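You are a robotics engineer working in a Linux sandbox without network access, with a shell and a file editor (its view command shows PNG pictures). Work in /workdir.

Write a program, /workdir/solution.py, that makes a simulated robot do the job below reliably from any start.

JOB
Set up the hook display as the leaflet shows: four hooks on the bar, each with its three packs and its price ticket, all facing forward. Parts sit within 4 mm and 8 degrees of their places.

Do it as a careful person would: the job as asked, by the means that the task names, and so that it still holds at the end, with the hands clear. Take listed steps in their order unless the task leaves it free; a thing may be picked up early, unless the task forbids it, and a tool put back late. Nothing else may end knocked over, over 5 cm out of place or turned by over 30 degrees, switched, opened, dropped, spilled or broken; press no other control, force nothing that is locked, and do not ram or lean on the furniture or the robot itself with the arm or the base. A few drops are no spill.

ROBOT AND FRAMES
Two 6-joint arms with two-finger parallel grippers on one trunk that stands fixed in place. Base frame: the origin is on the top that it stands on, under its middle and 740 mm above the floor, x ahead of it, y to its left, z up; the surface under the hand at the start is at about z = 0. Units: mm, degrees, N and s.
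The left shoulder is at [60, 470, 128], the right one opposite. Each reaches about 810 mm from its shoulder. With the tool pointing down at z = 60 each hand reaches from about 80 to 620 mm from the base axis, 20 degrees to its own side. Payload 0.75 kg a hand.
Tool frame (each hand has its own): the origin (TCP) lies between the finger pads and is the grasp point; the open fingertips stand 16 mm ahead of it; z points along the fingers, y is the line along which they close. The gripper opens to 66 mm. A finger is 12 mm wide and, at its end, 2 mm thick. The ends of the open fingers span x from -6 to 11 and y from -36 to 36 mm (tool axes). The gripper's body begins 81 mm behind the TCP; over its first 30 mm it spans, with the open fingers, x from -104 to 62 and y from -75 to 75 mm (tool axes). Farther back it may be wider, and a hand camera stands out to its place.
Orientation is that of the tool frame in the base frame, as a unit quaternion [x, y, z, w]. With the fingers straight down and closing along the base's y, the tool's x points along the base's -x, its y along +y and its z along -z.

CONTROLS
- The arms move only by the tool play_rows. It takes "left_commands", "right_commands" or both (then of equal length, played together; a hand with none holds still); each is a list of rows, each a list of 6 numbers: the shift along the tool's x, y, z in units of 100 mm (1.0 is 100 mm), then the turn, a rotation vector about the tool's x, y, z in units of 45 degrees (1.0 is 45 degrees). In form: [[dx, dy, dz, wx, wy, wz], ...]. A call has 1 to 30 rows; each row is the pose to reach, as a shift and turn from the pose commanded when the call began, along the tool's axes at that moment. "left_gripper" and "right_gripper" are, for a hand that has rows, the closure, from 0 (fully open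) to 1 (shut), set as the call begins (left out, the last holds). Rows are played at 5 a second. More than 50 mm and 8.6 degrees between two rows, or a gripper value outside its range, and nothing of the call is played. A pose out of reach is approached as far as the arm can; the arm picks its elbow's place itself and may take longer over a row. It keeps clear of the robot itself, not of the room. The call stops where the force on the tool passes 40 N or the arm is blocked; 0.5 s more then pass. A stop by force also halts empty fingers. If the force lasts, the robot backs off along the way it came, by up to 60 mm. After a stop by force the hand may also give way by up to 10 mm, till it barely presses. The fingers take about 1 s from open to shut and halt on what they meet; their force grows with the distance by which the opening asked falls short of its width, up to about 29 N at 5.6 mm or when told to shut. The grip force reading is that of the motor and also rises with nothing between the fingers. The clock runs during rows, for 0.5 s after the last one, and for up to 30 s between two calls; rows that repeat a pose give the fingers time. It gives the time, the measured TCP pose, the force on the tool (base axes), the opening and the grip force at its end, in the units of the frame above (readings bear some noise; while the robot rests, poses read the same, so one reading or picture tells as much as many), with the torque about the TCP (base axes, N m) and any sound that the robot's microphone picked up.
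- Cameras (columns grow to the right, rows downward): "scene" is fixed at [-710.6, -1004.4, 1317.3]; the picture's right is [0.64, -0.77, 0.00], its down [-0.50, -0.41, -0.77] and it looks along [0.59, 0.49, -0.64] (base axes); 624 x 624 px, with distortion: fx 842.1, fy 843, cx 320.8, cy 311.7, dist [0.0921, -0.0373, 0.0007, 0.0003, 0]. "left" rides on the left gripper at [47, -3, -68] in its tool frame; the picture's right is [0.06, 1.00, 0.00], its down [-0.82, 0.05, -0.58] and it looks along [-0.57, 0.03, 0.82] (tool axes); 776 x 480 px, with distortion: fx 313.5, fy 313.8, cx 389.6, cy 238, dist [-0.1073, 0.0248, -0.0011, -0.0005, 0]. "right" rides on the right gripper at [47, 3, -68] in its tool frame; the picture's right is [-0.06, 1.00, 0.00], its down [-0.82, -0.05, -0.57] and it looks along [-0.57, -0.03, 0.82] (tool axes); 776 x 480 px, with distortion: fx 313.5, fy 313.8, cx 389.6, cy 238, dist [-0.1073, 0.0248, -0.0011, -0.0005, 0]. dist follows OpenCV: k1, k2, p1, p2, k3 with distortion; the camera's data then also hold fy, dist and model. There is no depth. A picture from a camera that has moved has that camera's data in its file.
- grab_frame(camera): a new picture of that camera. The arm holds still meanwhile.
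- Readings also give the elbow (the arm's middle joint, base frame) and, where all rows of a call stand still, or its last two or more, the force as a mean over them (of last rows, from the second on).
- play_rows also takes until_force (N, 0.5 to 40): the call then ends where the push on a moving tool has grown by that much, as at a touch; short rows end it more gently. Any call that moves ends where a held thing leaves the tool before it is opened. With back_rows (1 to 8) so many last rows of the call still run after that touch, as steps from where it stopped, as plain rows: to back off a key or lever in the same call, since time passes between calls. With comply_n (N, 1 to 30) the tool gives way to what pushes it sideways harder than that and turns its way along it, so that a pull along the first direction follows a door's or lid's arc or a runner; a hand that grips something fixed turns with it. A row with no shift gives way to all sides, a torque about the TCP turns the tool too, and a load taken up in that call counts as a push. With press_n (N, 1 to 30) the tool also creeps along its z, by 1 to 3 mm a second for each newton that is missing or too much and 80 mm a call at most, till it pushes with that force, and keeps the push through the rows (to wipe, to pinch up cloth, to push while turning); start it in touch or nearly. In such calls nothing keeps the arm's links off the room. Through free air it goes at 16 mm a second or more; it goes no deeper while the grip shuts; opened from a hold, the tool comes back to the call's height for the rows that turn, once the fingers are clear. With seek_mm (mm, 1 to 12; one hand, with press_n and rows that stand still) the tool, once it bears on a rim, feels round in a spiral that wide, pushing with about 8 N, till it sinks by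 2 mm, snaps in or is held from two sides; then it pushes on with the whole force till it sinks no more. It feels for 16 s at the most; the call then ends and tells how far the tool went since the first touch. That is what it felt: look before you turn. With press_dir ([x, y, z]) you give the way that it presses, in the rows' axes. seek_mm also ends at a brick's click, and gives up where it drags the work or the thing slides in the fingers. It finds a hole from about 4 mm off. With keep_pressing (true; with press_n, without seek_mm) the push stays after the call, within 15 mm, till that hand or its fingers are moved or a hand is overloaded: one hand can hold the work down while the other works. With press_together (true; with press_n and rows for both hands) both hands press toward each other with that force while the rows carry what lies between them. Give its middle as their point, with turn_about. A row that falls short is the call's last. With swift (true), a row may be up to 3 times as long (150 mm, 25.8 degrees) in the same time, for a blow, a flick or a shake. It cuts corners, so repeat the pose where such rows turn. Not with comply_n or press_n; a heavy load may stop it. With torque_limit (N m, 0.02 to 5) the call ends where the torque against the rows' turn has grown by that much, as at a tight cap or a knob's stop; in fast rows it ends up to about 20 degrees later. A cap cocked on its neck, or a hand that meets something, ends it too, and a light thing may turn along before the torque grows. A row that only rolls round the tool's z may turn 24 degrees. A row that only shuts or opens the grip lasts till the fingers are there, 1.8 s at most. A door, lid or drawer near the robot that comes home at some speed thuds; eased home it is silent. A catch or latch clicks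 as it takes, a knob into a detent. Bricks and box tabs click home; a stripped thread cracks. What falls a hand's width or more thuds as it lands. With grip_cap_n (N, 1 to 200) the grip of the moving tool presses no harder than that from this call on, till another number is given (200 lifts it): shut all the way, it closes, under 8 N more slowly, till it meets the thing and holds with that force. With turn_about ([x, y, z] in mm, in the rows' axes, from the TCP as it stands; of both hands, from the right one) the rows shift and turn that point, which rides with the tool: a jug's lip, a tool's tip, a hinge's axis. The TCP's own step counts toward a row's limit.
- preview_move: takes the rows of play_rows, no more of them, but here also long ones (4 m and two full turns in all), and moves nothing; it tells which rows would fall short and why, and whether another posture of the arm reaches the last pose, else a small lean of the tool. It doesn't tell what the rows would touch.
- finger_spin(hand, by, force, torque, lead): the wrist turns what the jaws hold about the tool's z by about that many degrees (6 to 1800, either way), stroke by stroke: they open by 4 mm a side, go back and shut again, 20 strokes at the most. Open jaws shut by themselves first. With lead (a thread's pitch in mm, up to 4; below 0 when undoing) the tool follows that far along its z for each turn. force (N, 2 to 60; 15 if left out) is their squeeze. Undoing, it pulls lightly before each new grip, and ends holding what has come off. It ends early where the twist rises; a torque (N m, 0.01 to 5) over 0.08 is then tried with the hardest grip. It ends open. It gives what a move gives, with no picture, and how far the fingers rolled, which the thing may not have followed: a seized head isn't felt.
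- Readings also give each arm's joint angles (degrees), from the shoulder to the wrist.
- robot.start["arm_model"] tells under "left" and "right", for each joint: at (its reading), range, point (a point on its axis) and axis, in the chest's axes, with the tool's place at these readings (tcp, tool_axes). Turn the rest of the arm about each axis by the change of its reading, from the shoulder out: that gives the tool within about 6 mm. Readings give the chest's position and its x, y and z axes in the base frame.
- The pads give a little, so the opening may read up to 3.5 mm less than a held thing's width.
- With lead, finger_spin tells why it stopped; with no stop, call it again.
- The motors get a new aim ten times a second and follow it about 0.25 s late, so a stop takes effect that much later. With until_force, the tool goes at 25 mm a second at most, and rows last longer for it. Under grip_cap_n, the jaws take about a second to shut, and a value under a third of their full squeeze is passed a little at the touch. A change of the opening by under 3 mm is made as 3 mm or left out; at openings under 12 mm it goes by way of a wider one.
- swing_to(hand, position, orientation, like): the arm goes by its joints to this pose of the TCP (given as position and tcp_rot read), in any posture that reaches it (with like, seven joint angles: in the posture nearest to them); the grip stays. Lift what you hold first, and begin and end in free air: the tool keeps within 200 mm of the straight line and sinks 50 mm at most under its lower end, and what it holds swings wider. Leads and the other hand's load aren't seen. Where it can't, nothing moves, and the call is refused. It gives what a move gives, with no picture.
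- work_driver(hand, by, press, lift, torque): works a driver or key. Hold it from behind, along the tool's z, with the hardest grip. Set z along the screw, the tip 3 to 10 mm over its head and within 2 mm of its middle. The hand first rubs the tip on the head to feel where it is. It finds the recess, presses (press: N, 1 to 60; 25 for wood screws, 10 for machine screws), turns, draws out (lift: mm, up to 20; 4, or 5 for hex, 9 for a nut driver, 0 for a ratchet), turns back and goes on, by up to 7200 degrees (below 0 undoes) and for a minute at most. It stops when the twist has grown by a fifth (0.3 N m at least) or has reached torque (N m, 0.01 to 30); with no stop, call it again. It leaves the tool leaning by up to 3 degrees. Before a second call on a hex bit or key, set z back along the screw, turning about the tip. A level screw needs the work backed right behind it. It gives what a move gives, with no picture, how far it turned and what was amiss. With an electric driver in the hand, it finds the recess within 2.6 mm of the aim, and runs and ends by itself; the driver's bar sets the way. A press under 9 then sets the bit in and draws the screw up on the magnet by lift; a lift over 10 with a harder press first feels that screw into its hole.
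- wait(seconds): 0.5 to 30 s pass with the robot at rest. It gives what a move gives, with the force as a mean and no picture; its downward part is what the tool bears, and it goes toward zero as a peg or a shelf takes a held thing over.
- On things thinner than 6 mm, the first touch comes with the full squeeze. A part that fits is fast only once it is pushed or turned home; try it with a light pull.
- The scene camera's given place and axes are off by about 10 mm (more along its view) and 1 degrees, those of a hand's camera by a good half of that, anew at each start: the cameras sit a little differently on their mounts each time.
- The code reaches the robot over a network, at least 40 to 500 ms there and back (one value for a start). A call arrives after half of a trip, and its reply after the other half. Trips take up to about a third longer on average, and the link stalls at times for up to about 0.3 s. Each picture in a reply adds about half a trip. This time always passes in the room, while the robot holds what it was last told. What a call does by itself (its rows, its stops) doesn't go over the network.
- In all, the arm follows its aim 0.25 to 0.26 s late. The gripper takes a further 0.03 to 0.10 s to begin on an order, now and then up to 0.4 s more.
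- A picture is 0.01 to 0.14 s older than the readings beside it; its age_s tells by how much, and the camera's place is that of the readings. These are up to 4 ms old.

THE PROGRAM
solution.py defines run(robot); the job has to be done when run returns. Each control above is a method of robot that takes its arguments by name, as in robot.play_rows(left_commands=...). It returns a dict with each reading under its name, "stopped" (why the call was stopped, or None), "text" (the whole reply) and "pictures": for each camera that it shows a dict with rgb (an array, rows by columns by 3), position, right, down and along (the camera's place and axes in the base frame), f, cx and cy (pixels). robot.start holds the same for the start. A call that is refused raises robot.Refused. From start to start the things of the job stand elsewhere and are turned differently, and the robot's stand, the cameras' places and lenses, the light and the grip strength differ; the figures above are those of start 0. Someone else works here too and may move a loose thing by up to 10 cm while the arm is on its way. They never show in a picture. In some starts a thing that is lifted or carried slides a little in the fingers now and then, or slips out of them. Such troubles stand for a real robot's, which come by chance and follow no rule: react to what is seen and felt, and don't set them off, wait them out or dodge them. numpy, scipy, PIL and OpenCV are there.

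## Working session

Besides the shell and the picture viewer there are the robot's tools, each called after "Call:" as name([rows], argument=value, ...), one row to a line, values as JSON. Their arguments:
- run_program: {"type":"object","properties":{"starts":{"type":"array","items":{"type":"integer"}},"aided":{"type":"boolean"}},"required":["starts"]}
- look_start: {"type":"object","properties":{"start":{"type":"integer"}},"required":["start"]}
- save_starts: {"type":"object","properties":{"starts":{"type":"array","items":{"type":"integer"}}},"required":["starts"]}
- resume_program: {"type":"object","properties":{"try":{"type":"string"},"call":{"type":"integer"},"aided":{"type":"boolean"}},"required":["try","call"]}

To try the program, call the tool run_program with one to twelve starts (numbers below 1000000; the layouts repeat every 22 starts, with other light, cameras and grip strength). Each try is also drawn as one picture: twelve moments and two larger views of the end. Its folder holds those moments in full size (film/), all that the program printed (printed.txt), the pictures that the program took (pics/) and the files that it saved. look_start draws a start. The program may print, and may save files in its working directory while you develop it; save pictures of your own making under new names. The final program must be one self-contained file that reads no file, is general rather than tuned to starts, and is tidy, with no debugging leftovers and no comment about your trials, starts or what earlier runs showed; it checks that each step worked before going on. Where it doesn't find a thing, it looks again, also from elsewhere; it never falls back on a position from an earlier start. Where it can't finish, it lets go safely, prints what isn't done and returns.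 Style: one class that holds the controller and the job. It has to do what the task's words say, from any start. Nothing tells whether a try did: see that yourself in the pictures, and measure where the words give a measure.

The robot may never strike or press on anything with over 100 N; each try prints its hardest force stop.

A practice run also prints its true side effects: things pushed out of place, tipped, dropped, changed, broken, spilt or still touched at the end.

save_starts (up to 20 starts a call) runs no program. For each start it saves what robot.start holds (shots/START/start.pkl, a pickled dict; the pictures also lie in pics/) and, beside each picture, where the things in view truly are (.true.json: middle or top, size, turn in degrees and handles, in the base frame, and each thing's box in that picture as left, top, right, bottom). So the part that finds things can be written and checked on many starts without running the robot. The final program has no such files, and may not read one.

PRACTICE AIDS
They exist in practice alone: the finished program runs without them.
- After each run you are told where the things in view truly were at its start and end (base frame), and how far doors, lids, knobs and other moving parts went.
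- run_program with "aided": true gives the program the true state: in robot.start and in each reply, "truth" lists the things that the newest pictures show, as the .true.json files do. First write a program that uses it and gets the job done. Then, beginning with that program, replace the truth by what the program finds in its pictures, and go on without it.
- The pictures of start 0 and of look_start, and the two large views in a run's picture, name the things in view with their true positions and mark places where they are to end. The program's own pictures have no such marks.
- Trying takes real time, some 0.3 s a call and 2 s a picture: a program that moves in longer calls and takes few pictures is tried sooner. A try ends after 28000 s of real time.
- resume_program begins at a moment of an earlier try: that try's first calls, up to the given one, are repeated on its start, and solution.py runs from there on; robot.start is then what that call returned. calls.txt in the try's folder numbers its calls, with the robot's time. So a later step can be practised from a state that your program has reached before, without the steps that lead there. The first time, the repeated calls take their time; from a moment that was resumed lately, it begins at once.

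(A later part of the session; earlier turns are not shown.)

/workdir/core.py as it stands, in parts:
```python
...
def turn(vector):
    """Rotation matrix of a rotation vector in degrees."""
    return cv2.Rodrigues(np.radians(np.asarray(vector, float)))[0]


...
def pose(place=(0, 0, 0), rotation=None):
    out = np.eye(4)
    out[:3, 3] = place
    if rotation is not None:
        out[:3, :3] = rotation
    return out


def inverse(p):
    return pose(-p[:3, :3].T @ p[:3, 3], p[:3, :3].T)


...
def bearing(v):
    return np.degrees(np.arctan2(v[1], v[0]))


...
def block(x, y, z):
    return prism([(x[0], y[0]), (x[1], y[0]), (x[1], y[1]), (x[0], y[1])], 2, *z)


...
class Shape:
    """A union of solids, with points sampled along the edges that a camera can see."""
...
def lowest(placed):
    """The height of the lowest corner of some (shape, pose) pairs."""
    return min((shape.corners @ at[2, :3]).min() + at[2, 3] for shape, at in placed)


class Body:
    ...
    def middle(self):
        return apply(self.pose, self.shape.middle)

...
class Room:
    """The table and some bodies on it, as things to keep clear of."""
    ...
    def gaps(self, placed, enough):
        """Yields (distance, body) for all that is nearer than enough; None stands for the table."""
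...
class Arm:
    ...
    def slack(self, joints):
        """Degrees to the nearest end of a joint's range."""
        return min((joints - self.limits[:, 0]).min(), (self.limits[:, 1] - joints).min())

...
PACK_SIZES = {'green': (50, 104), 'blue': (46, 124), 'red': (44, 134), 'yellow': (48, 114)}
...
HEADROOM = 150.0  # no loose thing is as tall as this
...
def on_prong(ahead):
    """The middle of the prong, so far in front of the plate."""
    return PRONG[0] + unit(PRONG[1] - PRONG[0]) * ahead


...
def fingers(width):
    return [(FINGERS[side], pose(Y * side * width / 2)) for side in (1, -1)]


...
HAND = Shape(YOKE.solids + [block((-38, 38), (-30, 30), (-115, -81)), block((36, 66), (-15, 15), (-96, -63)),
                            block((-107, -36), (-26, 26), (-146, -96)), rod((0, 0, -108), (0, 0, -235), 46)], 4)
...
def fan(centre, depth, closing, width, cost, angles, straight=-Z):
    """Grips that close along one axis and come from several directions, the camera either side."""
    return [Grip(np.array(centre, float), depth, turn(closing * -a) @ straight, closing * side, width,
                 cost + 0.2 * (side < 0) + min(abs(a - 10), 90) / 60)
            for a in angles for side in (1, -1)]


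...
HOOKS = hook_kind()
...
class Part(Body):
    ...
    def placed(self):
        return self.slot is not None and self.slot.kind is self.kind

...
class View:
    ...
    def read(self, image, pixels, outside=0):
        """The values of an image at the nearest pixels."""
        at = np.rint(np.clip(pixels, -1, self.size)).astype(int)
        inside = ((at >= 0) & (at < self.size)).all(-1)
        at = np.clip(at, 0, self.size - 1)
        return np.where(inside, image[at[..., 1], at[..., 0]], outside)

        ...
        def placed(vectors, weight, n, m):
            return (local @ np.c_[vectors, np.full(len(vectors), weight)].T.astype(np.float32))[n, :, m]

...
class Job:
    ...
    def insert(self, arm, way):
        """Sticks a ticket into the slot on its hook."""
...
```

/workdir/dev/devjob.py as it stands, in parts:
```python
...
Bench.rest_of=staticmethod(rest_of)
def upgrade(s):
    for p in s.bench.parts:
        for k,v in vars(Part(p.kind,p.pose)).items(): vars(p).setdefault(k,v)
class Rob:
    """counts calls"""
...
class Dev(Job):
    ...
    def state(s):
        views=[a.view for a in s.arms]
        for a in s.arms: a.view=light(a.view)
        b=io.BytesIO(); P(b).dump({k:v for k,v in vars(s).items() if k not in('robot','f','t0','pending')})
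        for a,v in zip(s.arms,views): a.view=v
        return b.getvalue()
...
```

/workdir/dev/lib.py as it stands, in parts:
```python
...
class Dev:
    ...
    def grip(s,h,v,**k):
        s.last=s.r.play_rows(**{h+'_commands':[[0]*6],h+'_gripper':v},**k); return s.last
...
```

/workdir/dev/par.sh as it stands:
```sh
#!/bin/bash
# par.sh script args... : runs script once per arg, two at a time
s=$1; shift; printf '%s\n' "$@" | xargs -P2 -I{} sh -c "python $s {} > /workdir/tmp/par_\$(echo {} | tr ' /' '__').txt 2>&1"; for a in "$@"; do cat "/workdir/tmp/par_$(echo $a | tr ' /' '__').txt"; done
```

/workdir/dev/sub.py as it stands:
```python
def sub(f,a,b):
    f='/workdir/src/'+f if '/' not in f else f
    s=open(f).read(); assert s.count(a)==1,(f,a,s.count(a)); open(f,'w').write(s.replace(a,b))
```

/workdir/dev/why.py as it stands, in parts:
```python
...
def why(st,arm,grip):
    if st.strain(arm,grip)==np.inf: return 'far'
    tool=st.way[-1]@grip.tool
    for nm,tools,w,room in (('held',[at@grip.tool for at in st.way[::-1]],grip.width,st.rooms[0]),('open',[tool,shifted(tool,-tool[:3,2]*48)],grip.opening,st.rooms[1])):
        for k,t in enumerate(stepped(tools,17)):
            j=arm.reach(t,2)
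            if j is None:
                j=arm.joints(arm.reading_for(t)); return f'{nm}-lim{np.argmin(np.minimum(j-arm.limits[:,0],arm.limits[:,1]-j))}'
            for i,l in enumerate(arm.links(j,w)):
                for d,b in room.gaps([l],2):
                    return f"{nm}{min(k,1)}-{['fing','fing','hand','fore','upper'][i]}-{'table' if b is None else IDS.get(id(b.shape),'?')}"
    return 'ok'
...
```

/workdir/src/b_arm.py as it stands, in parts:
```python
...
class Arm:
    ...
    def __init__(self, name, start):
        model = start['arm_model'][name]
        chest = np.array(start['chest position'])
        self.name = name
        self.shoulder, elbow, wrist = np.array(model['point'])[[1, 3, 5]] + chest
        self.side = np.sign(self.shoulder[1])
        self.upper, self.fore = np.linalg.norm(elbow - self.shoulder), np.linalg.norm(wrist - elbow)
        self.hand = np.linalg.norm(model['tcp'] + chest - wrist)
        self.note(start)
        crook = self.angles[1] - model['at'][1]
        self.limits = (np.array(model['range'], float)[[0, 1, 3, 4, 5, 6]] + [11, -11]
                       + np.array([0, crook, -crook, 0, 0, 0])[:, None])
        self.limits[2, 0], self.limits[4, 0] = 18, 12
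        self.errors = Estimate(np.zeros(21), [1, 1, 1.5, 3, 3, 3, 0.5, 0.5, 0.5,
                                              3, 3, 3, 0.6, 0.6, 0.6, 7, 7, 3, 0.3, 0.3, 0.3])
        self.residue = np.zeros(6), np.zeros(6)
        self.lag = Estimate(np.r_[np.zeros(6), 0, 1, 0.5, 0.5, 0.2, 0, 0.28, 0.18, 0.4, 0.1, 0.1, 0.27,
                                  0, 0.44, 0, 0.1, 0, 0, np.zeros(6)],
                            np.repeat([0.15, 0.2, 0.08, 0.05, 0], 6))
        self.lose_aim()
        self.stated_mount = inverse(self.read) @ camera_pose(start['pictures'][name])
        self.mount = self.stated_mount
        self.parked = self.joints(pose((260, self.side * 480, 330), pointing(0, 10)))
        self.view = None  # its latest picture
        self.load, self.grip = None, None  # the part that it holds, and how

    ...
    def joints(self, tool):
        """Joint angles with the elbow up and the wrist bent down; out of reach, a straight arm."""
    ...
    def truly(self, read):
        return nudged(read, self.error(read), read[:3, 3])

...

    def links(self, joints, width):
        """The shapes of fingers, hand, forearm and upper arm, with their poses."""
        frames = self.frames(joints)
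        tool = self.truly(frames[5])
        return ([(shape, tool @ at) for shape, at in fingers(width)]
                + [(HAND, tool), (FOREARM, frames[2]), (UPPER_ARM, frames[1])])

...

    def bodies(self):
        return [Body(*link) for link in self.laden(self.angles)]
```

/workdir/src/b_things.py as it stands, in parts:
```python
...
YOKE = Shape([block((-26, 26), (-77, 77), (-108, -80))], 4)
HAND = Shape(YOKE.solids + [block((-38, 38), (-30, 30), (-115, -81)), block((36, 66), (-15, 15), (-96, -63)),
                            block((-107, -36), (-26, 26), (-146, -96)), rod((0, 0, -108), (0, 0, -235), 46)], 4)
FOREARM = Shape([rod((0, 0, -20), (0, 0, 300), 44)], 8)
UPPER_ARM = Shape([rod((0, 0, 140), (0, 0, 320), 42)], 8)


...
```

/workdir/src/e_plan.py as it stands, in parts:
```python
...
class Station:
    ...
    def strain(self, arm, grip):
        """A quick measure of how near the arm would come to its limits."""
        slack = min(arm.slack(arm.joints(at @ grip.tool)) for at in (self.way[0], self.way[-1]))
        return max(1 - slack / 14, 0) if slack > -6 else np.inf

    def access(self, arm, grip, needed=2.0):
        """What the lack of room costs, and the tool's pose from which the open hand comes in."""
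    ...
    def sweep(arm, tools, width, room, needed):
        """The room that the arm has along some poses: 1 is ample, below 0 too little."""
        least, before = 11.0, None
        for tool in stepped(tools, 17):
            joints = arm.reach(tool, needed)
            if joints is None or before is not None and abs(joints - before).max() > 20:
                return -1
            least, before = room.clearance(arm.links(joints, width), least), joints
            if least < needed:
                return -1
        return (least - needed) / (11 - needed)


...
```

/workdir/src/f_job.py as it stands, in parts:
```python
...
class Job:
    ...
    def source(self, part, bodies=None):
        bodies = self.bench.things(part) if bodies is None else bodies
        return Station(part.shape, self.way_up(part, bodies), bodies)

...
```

View /workdir/tmp/m.png

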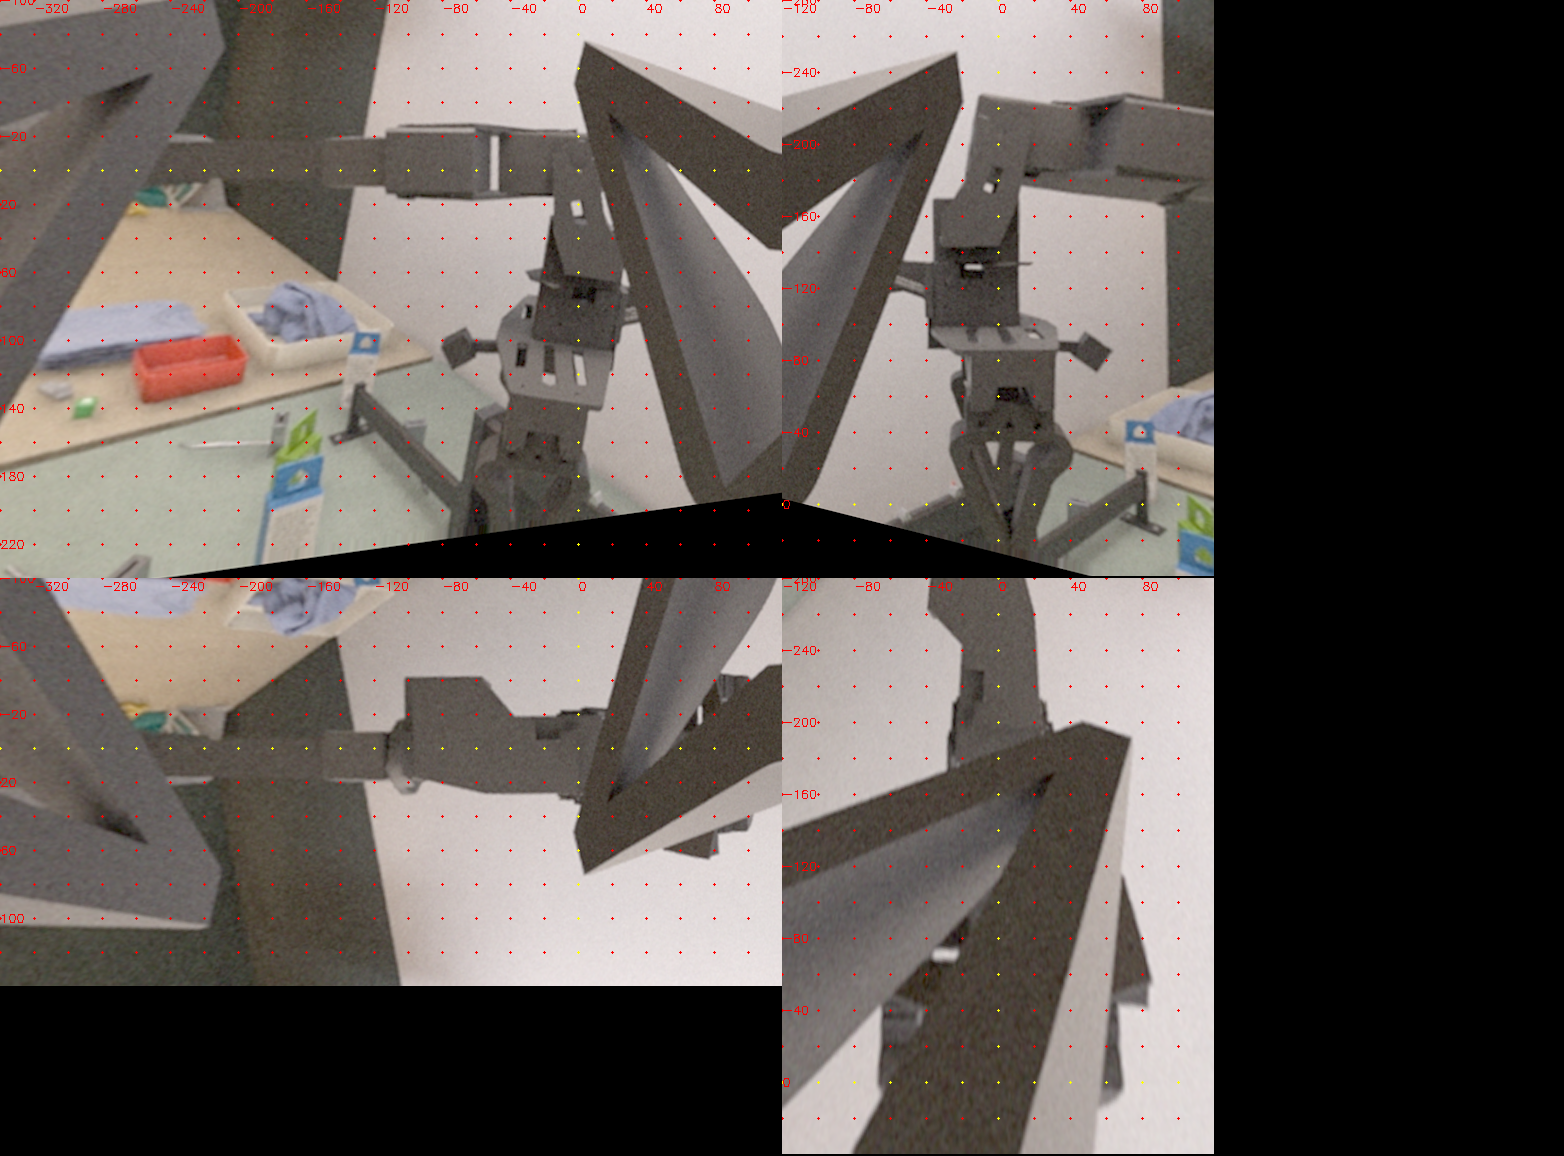

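```bash
cd /workdir && cp -r src src_v1 && python - <<'E'
import sys; sys.path.insert(0,'dev')
from sub import sub
sub('b_things.py',"""HAND = Shape(YOKE.solids + [block((-38, 38), (-30, 30), (-115, -81)), block((36, 66), (-15, 15), (-96, -63)),
                            block((-107, -36), (-26, 26), (-146, -96)), rod((0, 0, -108), (0, 0, -235), 46)], 4)
FOREARM = Shape([rod((0, 0, -20), (0, 0, 300), 44)], 8)
UPPER_ARM = Shape([rod((0, 0, 140), (0, 0, 320), 42)], 8)
""","""HAND = Shape(YOKE.solids + [block((-40, 38), (-28, 28), (-100, -81)), block((36, 66), (-15, 15), (-96, -63)),
                            block((-107, -36), (-26, 26), (-146, -96)), block((-41, 22), (-28, 28), (-140, -100))], 4)
WRIST = Shape([block((-41, 19), (-30, 30), (22, 62)), block((-20, 20), (-32, 32), (-26, 22))], 4)
CUFF = Shape([block((-25, 25), (-45, 29), (-114, -42)), block((-24, 24), (-30, 30), (-42, 20))], 4)
FOREARM = Shape([block((-20, 20), (-22, 22), (40, 186)), block((-32, 32), (-42, 42), (-30, 40))], 4)
UPPER_ARM = Shape([rod((0, 0, 140), (0, 0, 320), 42)], 8)
""")
E
grep -n "\[:3\]\|\[5:\]\|\[3:5\]\|\[2\]\[1\]\|bodies()" src/*.py
```

```text
src/a_geometry.py:58:    """The pose shifted by step[:3] and turned by step[3:] about a pivot, all in outer axes."""
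src/a_geometry.py:60:    return pose(rotation @ (p[:3, 3] - pivot) + pivot + step[:3], rotation @ p[:3, :3])
src/a_geometry.py:178:        triangles = [(face[0], a - face[0], b - face[0], plane[:3]) for solid in self.solids
src/b_arm.py:174:        return links + ([(self.load.shape, links[2][1] @ inverse(self.grip.tool))] if self.load else [])
src/b_things.py:246:        return np.linalg.norm(off[:3]), np.linalg.norm(off[3:])
src/d_bench.py:67:            bodies += other.bodies()[3:5] if other is arm else other.bodies()
src/d_bench.py:130:                    blur = np.sqrt(np.diag(view.doubt))[:3].max() * np.array([1, 1, 0, 0, 0, 0.2])
src/e_plan.py:97:        return min(lowest(placed[:3] + placed[5:]), HEADROOM)
src/e_plan.py:115:        places = np.array([placings[k][2][1][:2, 3] for k in keep])
src/f_job.py:56:            count = int(max(np.linalg.norm(step[:3]) / 48, np.linalg.norm(step[3:]) / 8.4)) + 1
src/f_job.py:83:        others = [body for other in self.arms if other is not arm for body in other.bodies()]
src/f_job.py:109:                return miss[:3]
src/f_job.py:111:            levers[:3] += np.radians(np.cross(levers[3:].T, arm.read[:3, :3] @ point)).T
src/f_job.py:195:                if lowest(placed[:3]) > HEADROOM and room.clear(placed, 18):
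src/f_job.py:296:        for rest in [pose(Z * BAR_TOP)] if ticket else part.kind.rests[:3]:
src/f_job.py:471:        return difference(tools[-1], arm.tool, point)[:3]
```

```bash
cd /workdir && python - <<'E'
import sys; sys.path.insert(0,'dev')
from sub import sub
s=open('src/b_arm.py').read()
a=s.index('    def links(self, joints, width):'); b=s.index('    def bodies(self):')
s=s[:a]+'''    def links(self, tool, width):
        """The shapes of the fingers and of the hand, then of the four links behind it, with their poses."""
        frames = self.frames(self.joints(tool))
        return ([(shape, tool @ at) for shape, at in fingers(width)] + [(HAND, tool)]
                + list(zip((WRIST, CUFF, FOREARM, UPPER_ARM), frames[4:0:-1])))

    def laden(self, joints):
        """The same at some joint readings, with the fingers as they are now, led by the load."""
        tool = self.truly(self.frames(joints)[5])
        load = [(self.load.shape, tool @ inverse(self.grip.tool))] if self.load else []
        return load + self.links(tool, self.width)

'''+s[b:]
open('src/b_arm.py','w').write(s)
sub('b_arm.py',"self.limits[2, 0], self.limits[4, 0] = 18, 12","self.limits[1, 1] += 8\n        self.limits[2, 0], self.limits[4, 0] = 9, 14")
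sub('d_bench.py',"other.bodies()[3:5]","other.bodies()[-2:]")
sub('e_plan.py',"lowest(placed[:3] + placed[5:])","lowest(placed[:-4])")
sub('e_plan.py',"placings[k][2][1][:2, 3]","placings[k][-5][1][:2, 3]")
sub('e_plan.py',"arm.links(joints, width)","arm.links(tool, width)")
sub('f_job.py',"lowest(placed[:3]) > HEADROOM","lowest(placed[:-4]) > HEADROOM")
sub('/workdir/dev/devjob.py',"def upgrade(s):\n","def upgrade(s):\n    for a in s.arms:\n        a.limits=np.array([[-164,164],[-81.7,78.2],[9,155.7],[-164,164],[14,115],[-164,164.]])\n")
sub('/workdir/dev/why.py',"arm.links(j,w)","arm.links(t,w)")
sub('/workdir/dev/why.py',"['fing','fing','hand','fore','upper']","['fing','fing','hand','wrist','cuff','fore','upper']")
E
dev/build.sh; cat > dev/hard.py <<'E'
from devjob import *
from dry import state
dice=np.random.default_rng(0)
def variants(kind,n,skew):
    base=list(kind.grips)
    if kind is HOOKS:
        for s in (14,50,70,84):
            for a in range(0,360,30): base+=fan(on_prong(s),5,turn(X*a)@Y,5.2,2.5,(-45,-15,15,45),turn(X*a)@-Z)
    out=[]
    for k in dice.integers(len(base),size=n):
        g=copy.copy(base[k]); c=np.array([2.5,0,10.])
        r=turn(Y*dice.uniform(-15,15))@turn(turn(Y*dice.uniform(0,360))@X*dice.uniform(0,skew))
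        g.tool=g.tool@pose(c)@pose(rotation=r)@pose(-c); out.append(g)
    return out
def room_of(st,arm,g):
    if st.strain(arm,g)==np.inf: return -1
    c,o=st.access(arm,g)
    return -1 if c==np.inf else 2+9*(1-np.sqrt(c/2))
for L in map(int,sys.argv[1:]):
    s=Dev.load(state(L)); B=s.bench
    for p in B.parts:
        if p.kind.name=='ticket': continue
        st=s.source(p,B.fixed)
        ok=[room_of(st,a,g) for a in s.arms for g in p.kind.grips]
        if max(ok)<6:
            r=[]
            for skew in (0,20):
                V=variants(p.kind,2500,skew); o=[room_of(st,a,g) for a in s.arms for g in V]; r.append((int(sum(x>0 for x in o)),round(max(o),1).__float__()))
            print(L,p.kind,p.middle.round(),(p.middle-B.origin)[:2].round(),'regular',sum(x>0 for x in ok),round(max(ok),1),'spare',r,flush=True)
E
time dev/par.sh dev/hard.py $(seq 0 21)
```

```text
1 yellow pack [459.  50.  55.] [70. 10.] regular 0 -1 spare [(0, -1.0), (29, 6.5)]
2 hook [391. -26.  15.] [-45.  -2.] regular 0 -1 spare [(0, -1.0), (9, 2.9)]
2 hook [509.  16.  22.] [73. 40.] regular 0 -1 spare [(0, -1.0), (0, -1.0)]
3 hook [425. 161.  23.] [-13. 180.] regular 0 -1 spare [(7, 6.3), (14, 6.3)]
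4 yellow pack [432.   4.  57.] [47. 70.] regular 0 -1 spare [(0, -1.0), (0, -1.0)]
6 hook [538.  12.  21.] [158.  79.] regular 1 2.1 spare [(4, 3.7), (14, 8.0)]
7 hook [530.  62.  23.] [ 92. 175.] regular 0 -1 spare [(0, -1.0), (6, 7.2)]
8 red pack [501. 297.  66.] [ 60. 207.] regular 18 4.9 spare [(267, 5.1), (209, 8.7)]
9 hook [507. -81.  19.] [ 71. -55.] regular 0 -1 spare [(0, -1.0), (0, -1.0)]
10 yellow pack [630.   2.  57.] [191. -85.] regular 0 -1 spare [(0, -1.0), (1, 6.7)]
11 hook [547. -14.  23.] [109.   5.] regular 0 -1 spare [(0, -1.0), (0, -1.0)]
12 hook [570.  64.  23.] [136.   1.] regular 1 4.0 spare [(6, 3.7), (5, 9.2)]
15 yellow pack [471.  -0.  57.] [34. 22.] regular 0 -1 spare [(0, -1.0), (0, -1.0)]
16 hook [566. -52.  23.] [124.  67.] regular 1 2.6 spare [(1, 3.7), (3, 2.2)]
17 green pack [ 500. -153.   51.] [ 65. -35.] regular 2 3.8 spare [(26, 7.3), (27, 7.2)]
17 hook [543. 245.  16.] [108. 362.] regular 3 4.3 spare [(17, 6.7), (9, 7.9)]
18 blue pack [519. -93.  61.] [80. 20.] regular 4 5.1 spare [(61, 6.3), (43, 9.2)]
18 hook [625. -81.  17.] [187.  32.] regular 2 3.6 spare [(12, 8.8), (3, 6.0)]
21 yellow pack [483.  26.  57.] [ 52. -51.] regular 0 -1 spare [(0, -1.0), (0, -1.0)]
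real	4m7.740s
user	7m45.156s
sys	0m2.344s
```

```bash
cd /workdir && cat > dev/opt.py <<'E'
from devjob import *
from dry import state
dice=np.random.default_rng(0)
def fams(kind):
    if kind is HOOKS:
        return [('headY',(-4,0,-10),(4,0,11),Y,30,15),('headX',(0,-8,-11),(0,8,11),X,16.4,40),('prong',on_prong(10),on_prong(85),None,5.2,40)]
    w,h=PACK_SIZES[kind.colour]
    return [('tab',(0,6-w/2,8),(0,w/2-6,28),X,2,40),('bodyX',(0,8-w/2,40-h),(0,w/2-8,-6),X,26,30),('bodyY',(-7,0,40-h),(7,0,-6),Y,w,15)]
def build(f,u,R):
    nm,lo,hi,ax,w,mx=f; lo=np.array(lo,float); hi=np.array(hi,float)
    if ax is None: tip=lo+(hi-lo)*u[0]+R[:,2]*4; skew=np.degrees(np.arcsin(abs(R[0,1])))
    else: tip=lo+(hi-lo)*u; skew=np.degrees(np.arccos(min(abs(R[:,1]@ax),1)))
    k=np.radians(min(skew,50))
    return pose(tip-R@(2.5,0,16),R),skew,min(w/np.cos(k)+14*np.tan(k)+12,66)
def score(f,u,R,arm,p,room,own):
    g,skew,op=build(f,u,R); t=p.pose@g
    wrist=t[:3,3]-200*t[:3,2]-arm.shoulder
    sl=arm.slack(arm.joints(t)); over=np.linalg.norm(wrist)-604
    m=min(sl*3,-over*1.0+2 if over>0 else 99,(f[5]-skew)*1.5+6,12)
    if m<-25: return m-30,skew,m
    L=arm.links(t,op)
    gs=[d for d,_ in room.gaps(L,12)]+[d+6 for d,_ in own.gaps(L[:3],0)]
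    c=min(gs+[m]); return c+0.3*sum(min(x,0) for x in gs+[m])-0.08*skew,skew,c
def search(f,arm,p,room,own):
    pop=[]
    for R in Rotation.random(1500,rng=dice).as_matrix():
        if (p.pose[:3,:3]@R)[2,2]<0.1:
            u=dice.uniform(size=3); pop.append((score(f,u,R,arm,p,room,own),u,R))
    pop=sorted(pop,key=lambda e:-e[0][0])[:6]
    for it in range(260):
        sg=12*0.987**it
        for k,(sc,u,R) in enumerate(pop):
            u2=np.clip(u+dice.normal(size=3)*sg/40,0,1); R2=turn(dice.normal(size=3)*sg*.6)@R; s2=score(f,u2,R2,arm,p,room,own)
            if s2[0]>sc[0]: pop[k]=(s2,u2,R2)
    return max(pop,key=lambda e:e[0][0])
if __name__=='__main__':
  for a in sys.argv[1:]:
    L,x,y=map(int,a.split(',')); s=Dev.load(state(L)); B=s.bench
    p=min(B.parts,key=lambda p:np.linalg.norm(p.middle[:2]-(x,y))); room=Room(B.fixed); own=Room([p])
    print(L,p.kind,p.middle.round(),(p.middle-B.origin)[:2].round(),'yaw',round(bearing(p.pose[:3,0])))
    res=[]
    for f in fams(p.kind):
        for arm in s.arms:
            sc,u,R=search(f,arm,p,room,own); t=p.pose@build(f,u,R)[0]
            res.append((sc[0],f'   {f[0]} {arm.name} clear {sc[2]:.1f} skew {sc[1]:.0f} u {u.round(1)} app {t[:3,2]} clos {t[:3,1]} q {arm.joints(t).round()}'))
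    for r in sorted(res)[::-1][:2]: print(r[1])
E
time dev/par.sh dev/opt.py 1,459,50 2,391,-26 2,509,16 3,425,161 4,432,4 7,530,62 9,507,-81 10,630,2 11,547,-14 15,471,0 16,566,-52 21,483,26
```

```text
1 yellow pack [459.  50.  55.] [70. 10.] yaw -105
   bodyY left clear 12.0 skew 7 u [0.3 0.1 0.7] app [-0.3 -0.9 -0.3] clos [ 0.9 -0.3 -0.1] q [-25.  62.  60. -78.  78. 116.]
   tab left clear 12.0 skew 10 u [0.6 0.2 1. ] app [-0.1 -0.1 -1. ] clos [-0.1 -1.   0.1] q [-45.  64.  14.  -5. 102. 140.]
2 hook [391. -26.  15.] [-45.  -2.] yaw -43
   headX right clear 12.0 skew 3 u [0.9 0.  0.9] app [ 0.6  0.6 -0.5] clos [-0.7  0.7 -0.1] q [  51.   34.  106. -158.   18.  160.]
   headX left clear 12.0 skew 22 u [0.6 0.1 0.8] app [ 0.5  0.  -0.8] clos [ 0.5 -0.8  0.3] q [-66.  74.  16.  31.  78.  71.]
2 hook [509.  16.  22.] [73. 40.] yaw 107
   headX left clear 12.0 skew 23 u [0.2 0.  1. ] app [-0.3 -0.5 -0.8] clos [-0.4  0.8 -0.4] q [-30.  72.  20. -37.  90. -45.]
   headX right clear -1.3 skew 7 u [0.6 0.4 1. ] app [ 0.9  0.1 -0.3] clos [-0.2  1.  -0. ] q [ 65.  69.  48. -89.  53. 109.]
3 hook [425. 161.  23.] [-13. 180.] yaw -25
   prong left clear 8.4 skew 0 u [1.  0.5 0.8] app [ 0.3 -0.2 -0.9] clos [-0.4 -0.9  0. ] q [-46.  25. 105.  16.  30. 147.]
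   prong right clear 4.7 skew 0 u [1.  0.5 0.9] app [ 0.3  0.6 -0.8] clos [-0.3 -0.7 -0.6] q [ 63.  77.  16.   1.  50. -91.]
4 yellow pack [432.   4.  57.] [47. 70.] yaw 105
   bodyX left clear 12.0 skew 20 u [1.  0.2 0.8] app [-0.4 -0.5 -0.8] clos [-0.5  0.8 -0.3] q [-38.  74.  13. -38.  94. -63.]
   tab left clear 12.0 skew 21 u [0.4 0.3 1. ] app [-0.3 -0.5 -0.8] clos [-0.5  0.8 -0.3] q [-39.  68.  14. -34.  95. -67.]
7 hook [530.  62.  23.] [ 92. 175.] yaw -64
   headY left clear 11.4 skew 11 u [0.4 0.2 0.1] app [ 0.  -0.5 -0.9] clos [ 0.9  0.4 -0.2] q [-35.  74.  16. -24.  71.  30.]
   headX left clear 12.0 skew 24 u [0.9 0.4 1. ] app [ 0.1 -0.4 -0.9] clos [-0.4  0.8 -0.4] q [-38.  73.  13. -16.  73. -62.]
9 hook [507. -81.  19.] [ 71. -55.] yaw 135
   prong right clear -2.2 skew 0 u [0.7 0.7 0.7] app [ 0.7 -0.3 -0.7] clos [-0.6 -0.6 -0.4] q [ 54.  60.  56. -53.  62. -47.]
   prong left clear -2.3 skew 0 u [0.7 0.2 0.5] app [ 0.7 -0.3 -0.7] clos [-0.7 -0.7 -0.4] q [-57.  77.  22.  35.  44. 159.]
10 yellow pack [630.   2.  57.] [191. -85.] yaw 89
   tab left clear 12.0 skew 13 u [0.1 1.  1. ] app [ 0.7 -0.2 -0.7] clos [ 0.1  1.  -0.2] q [-45.  70.  13.  21.  57. -47.]
   tab right clear 12.0 skew 15 u [0.2 1.  1. ] app [ 0.7  0.2 -0.7] clos [-0.1  1.   0.2] q [ 46.  70.  14. -23.  55.  49.]
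11 hook [547. -14.  23.] [109.   5.] yaw 31
   headX left clear 12.0 skew 9 u [0.1 1.  1. ] app [ 0.3 -0.8 -0.4] clos [ 0.9  0.4 -0.1] q [-31.  60.  60. -92.  34. 106.]
   headX right clear 0.4 skew 31 u [0.1 0.  1. ] app [ 0.1  0.9 -0.5] clos [0.9 0.2 0.4] q [29. 78. 21. 60. 57. 73.]
15 yellow pack [471.  -0.  57.] [34. 22.] yaw 8
   tab right clear 2.6 skew 24 u [0.9 0.1 0.9] app [-0.5  0.8 -0.2] clos [-0.8 -0.5  0.1] q [ 28.  77.  19.  76.  93. -91.]
   bodyY left clear -0.8 skew 8 u [0.2 0.3 0.9] app [ 1.  -0.  -0.3] clos [-0.  1. -0.] q [ -67.   58.   65.   90.   63. -122.]
16 hook [566. -52.  23.] [124.  67.] yaw -44
   headX right clear 12.0 skew 0 u [0.4 0.  0.9] app [ 0.3  0.3 -0.9] clos [-0.7  0.7 -0. ] q [ 33.  61.  38.   7.  55. -16.]
   prong left clear 5.3 skew 0 u [1.  0.1 0.8] app [ 0.  -0.6 -0.8] clos [ 0.6  0.6 -0.5] q [-38.  75.  19. -32.  63.   9.]
21 yellow pack [483.  26.  57.] [ 52. -51.] yaw 52
   tab left clear 9.6 skew 37 u [0.6 0.  0.8] app [-0.2 -0.6 -0.8] clos [ 0.7  0.5 -0.6] q [-34.  70.  12. -38.  87.  13.]
   tab right clear 7.7 skew 39 u [0.1 0.3 0.2] app [-0.3  0.8 -0.5] clos [0.5 0.6 0.6] q [32. 76. 15. 60. 81. 48.]
real	1m22.890s
user	2m31.455s
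sys	0m1.116s
```

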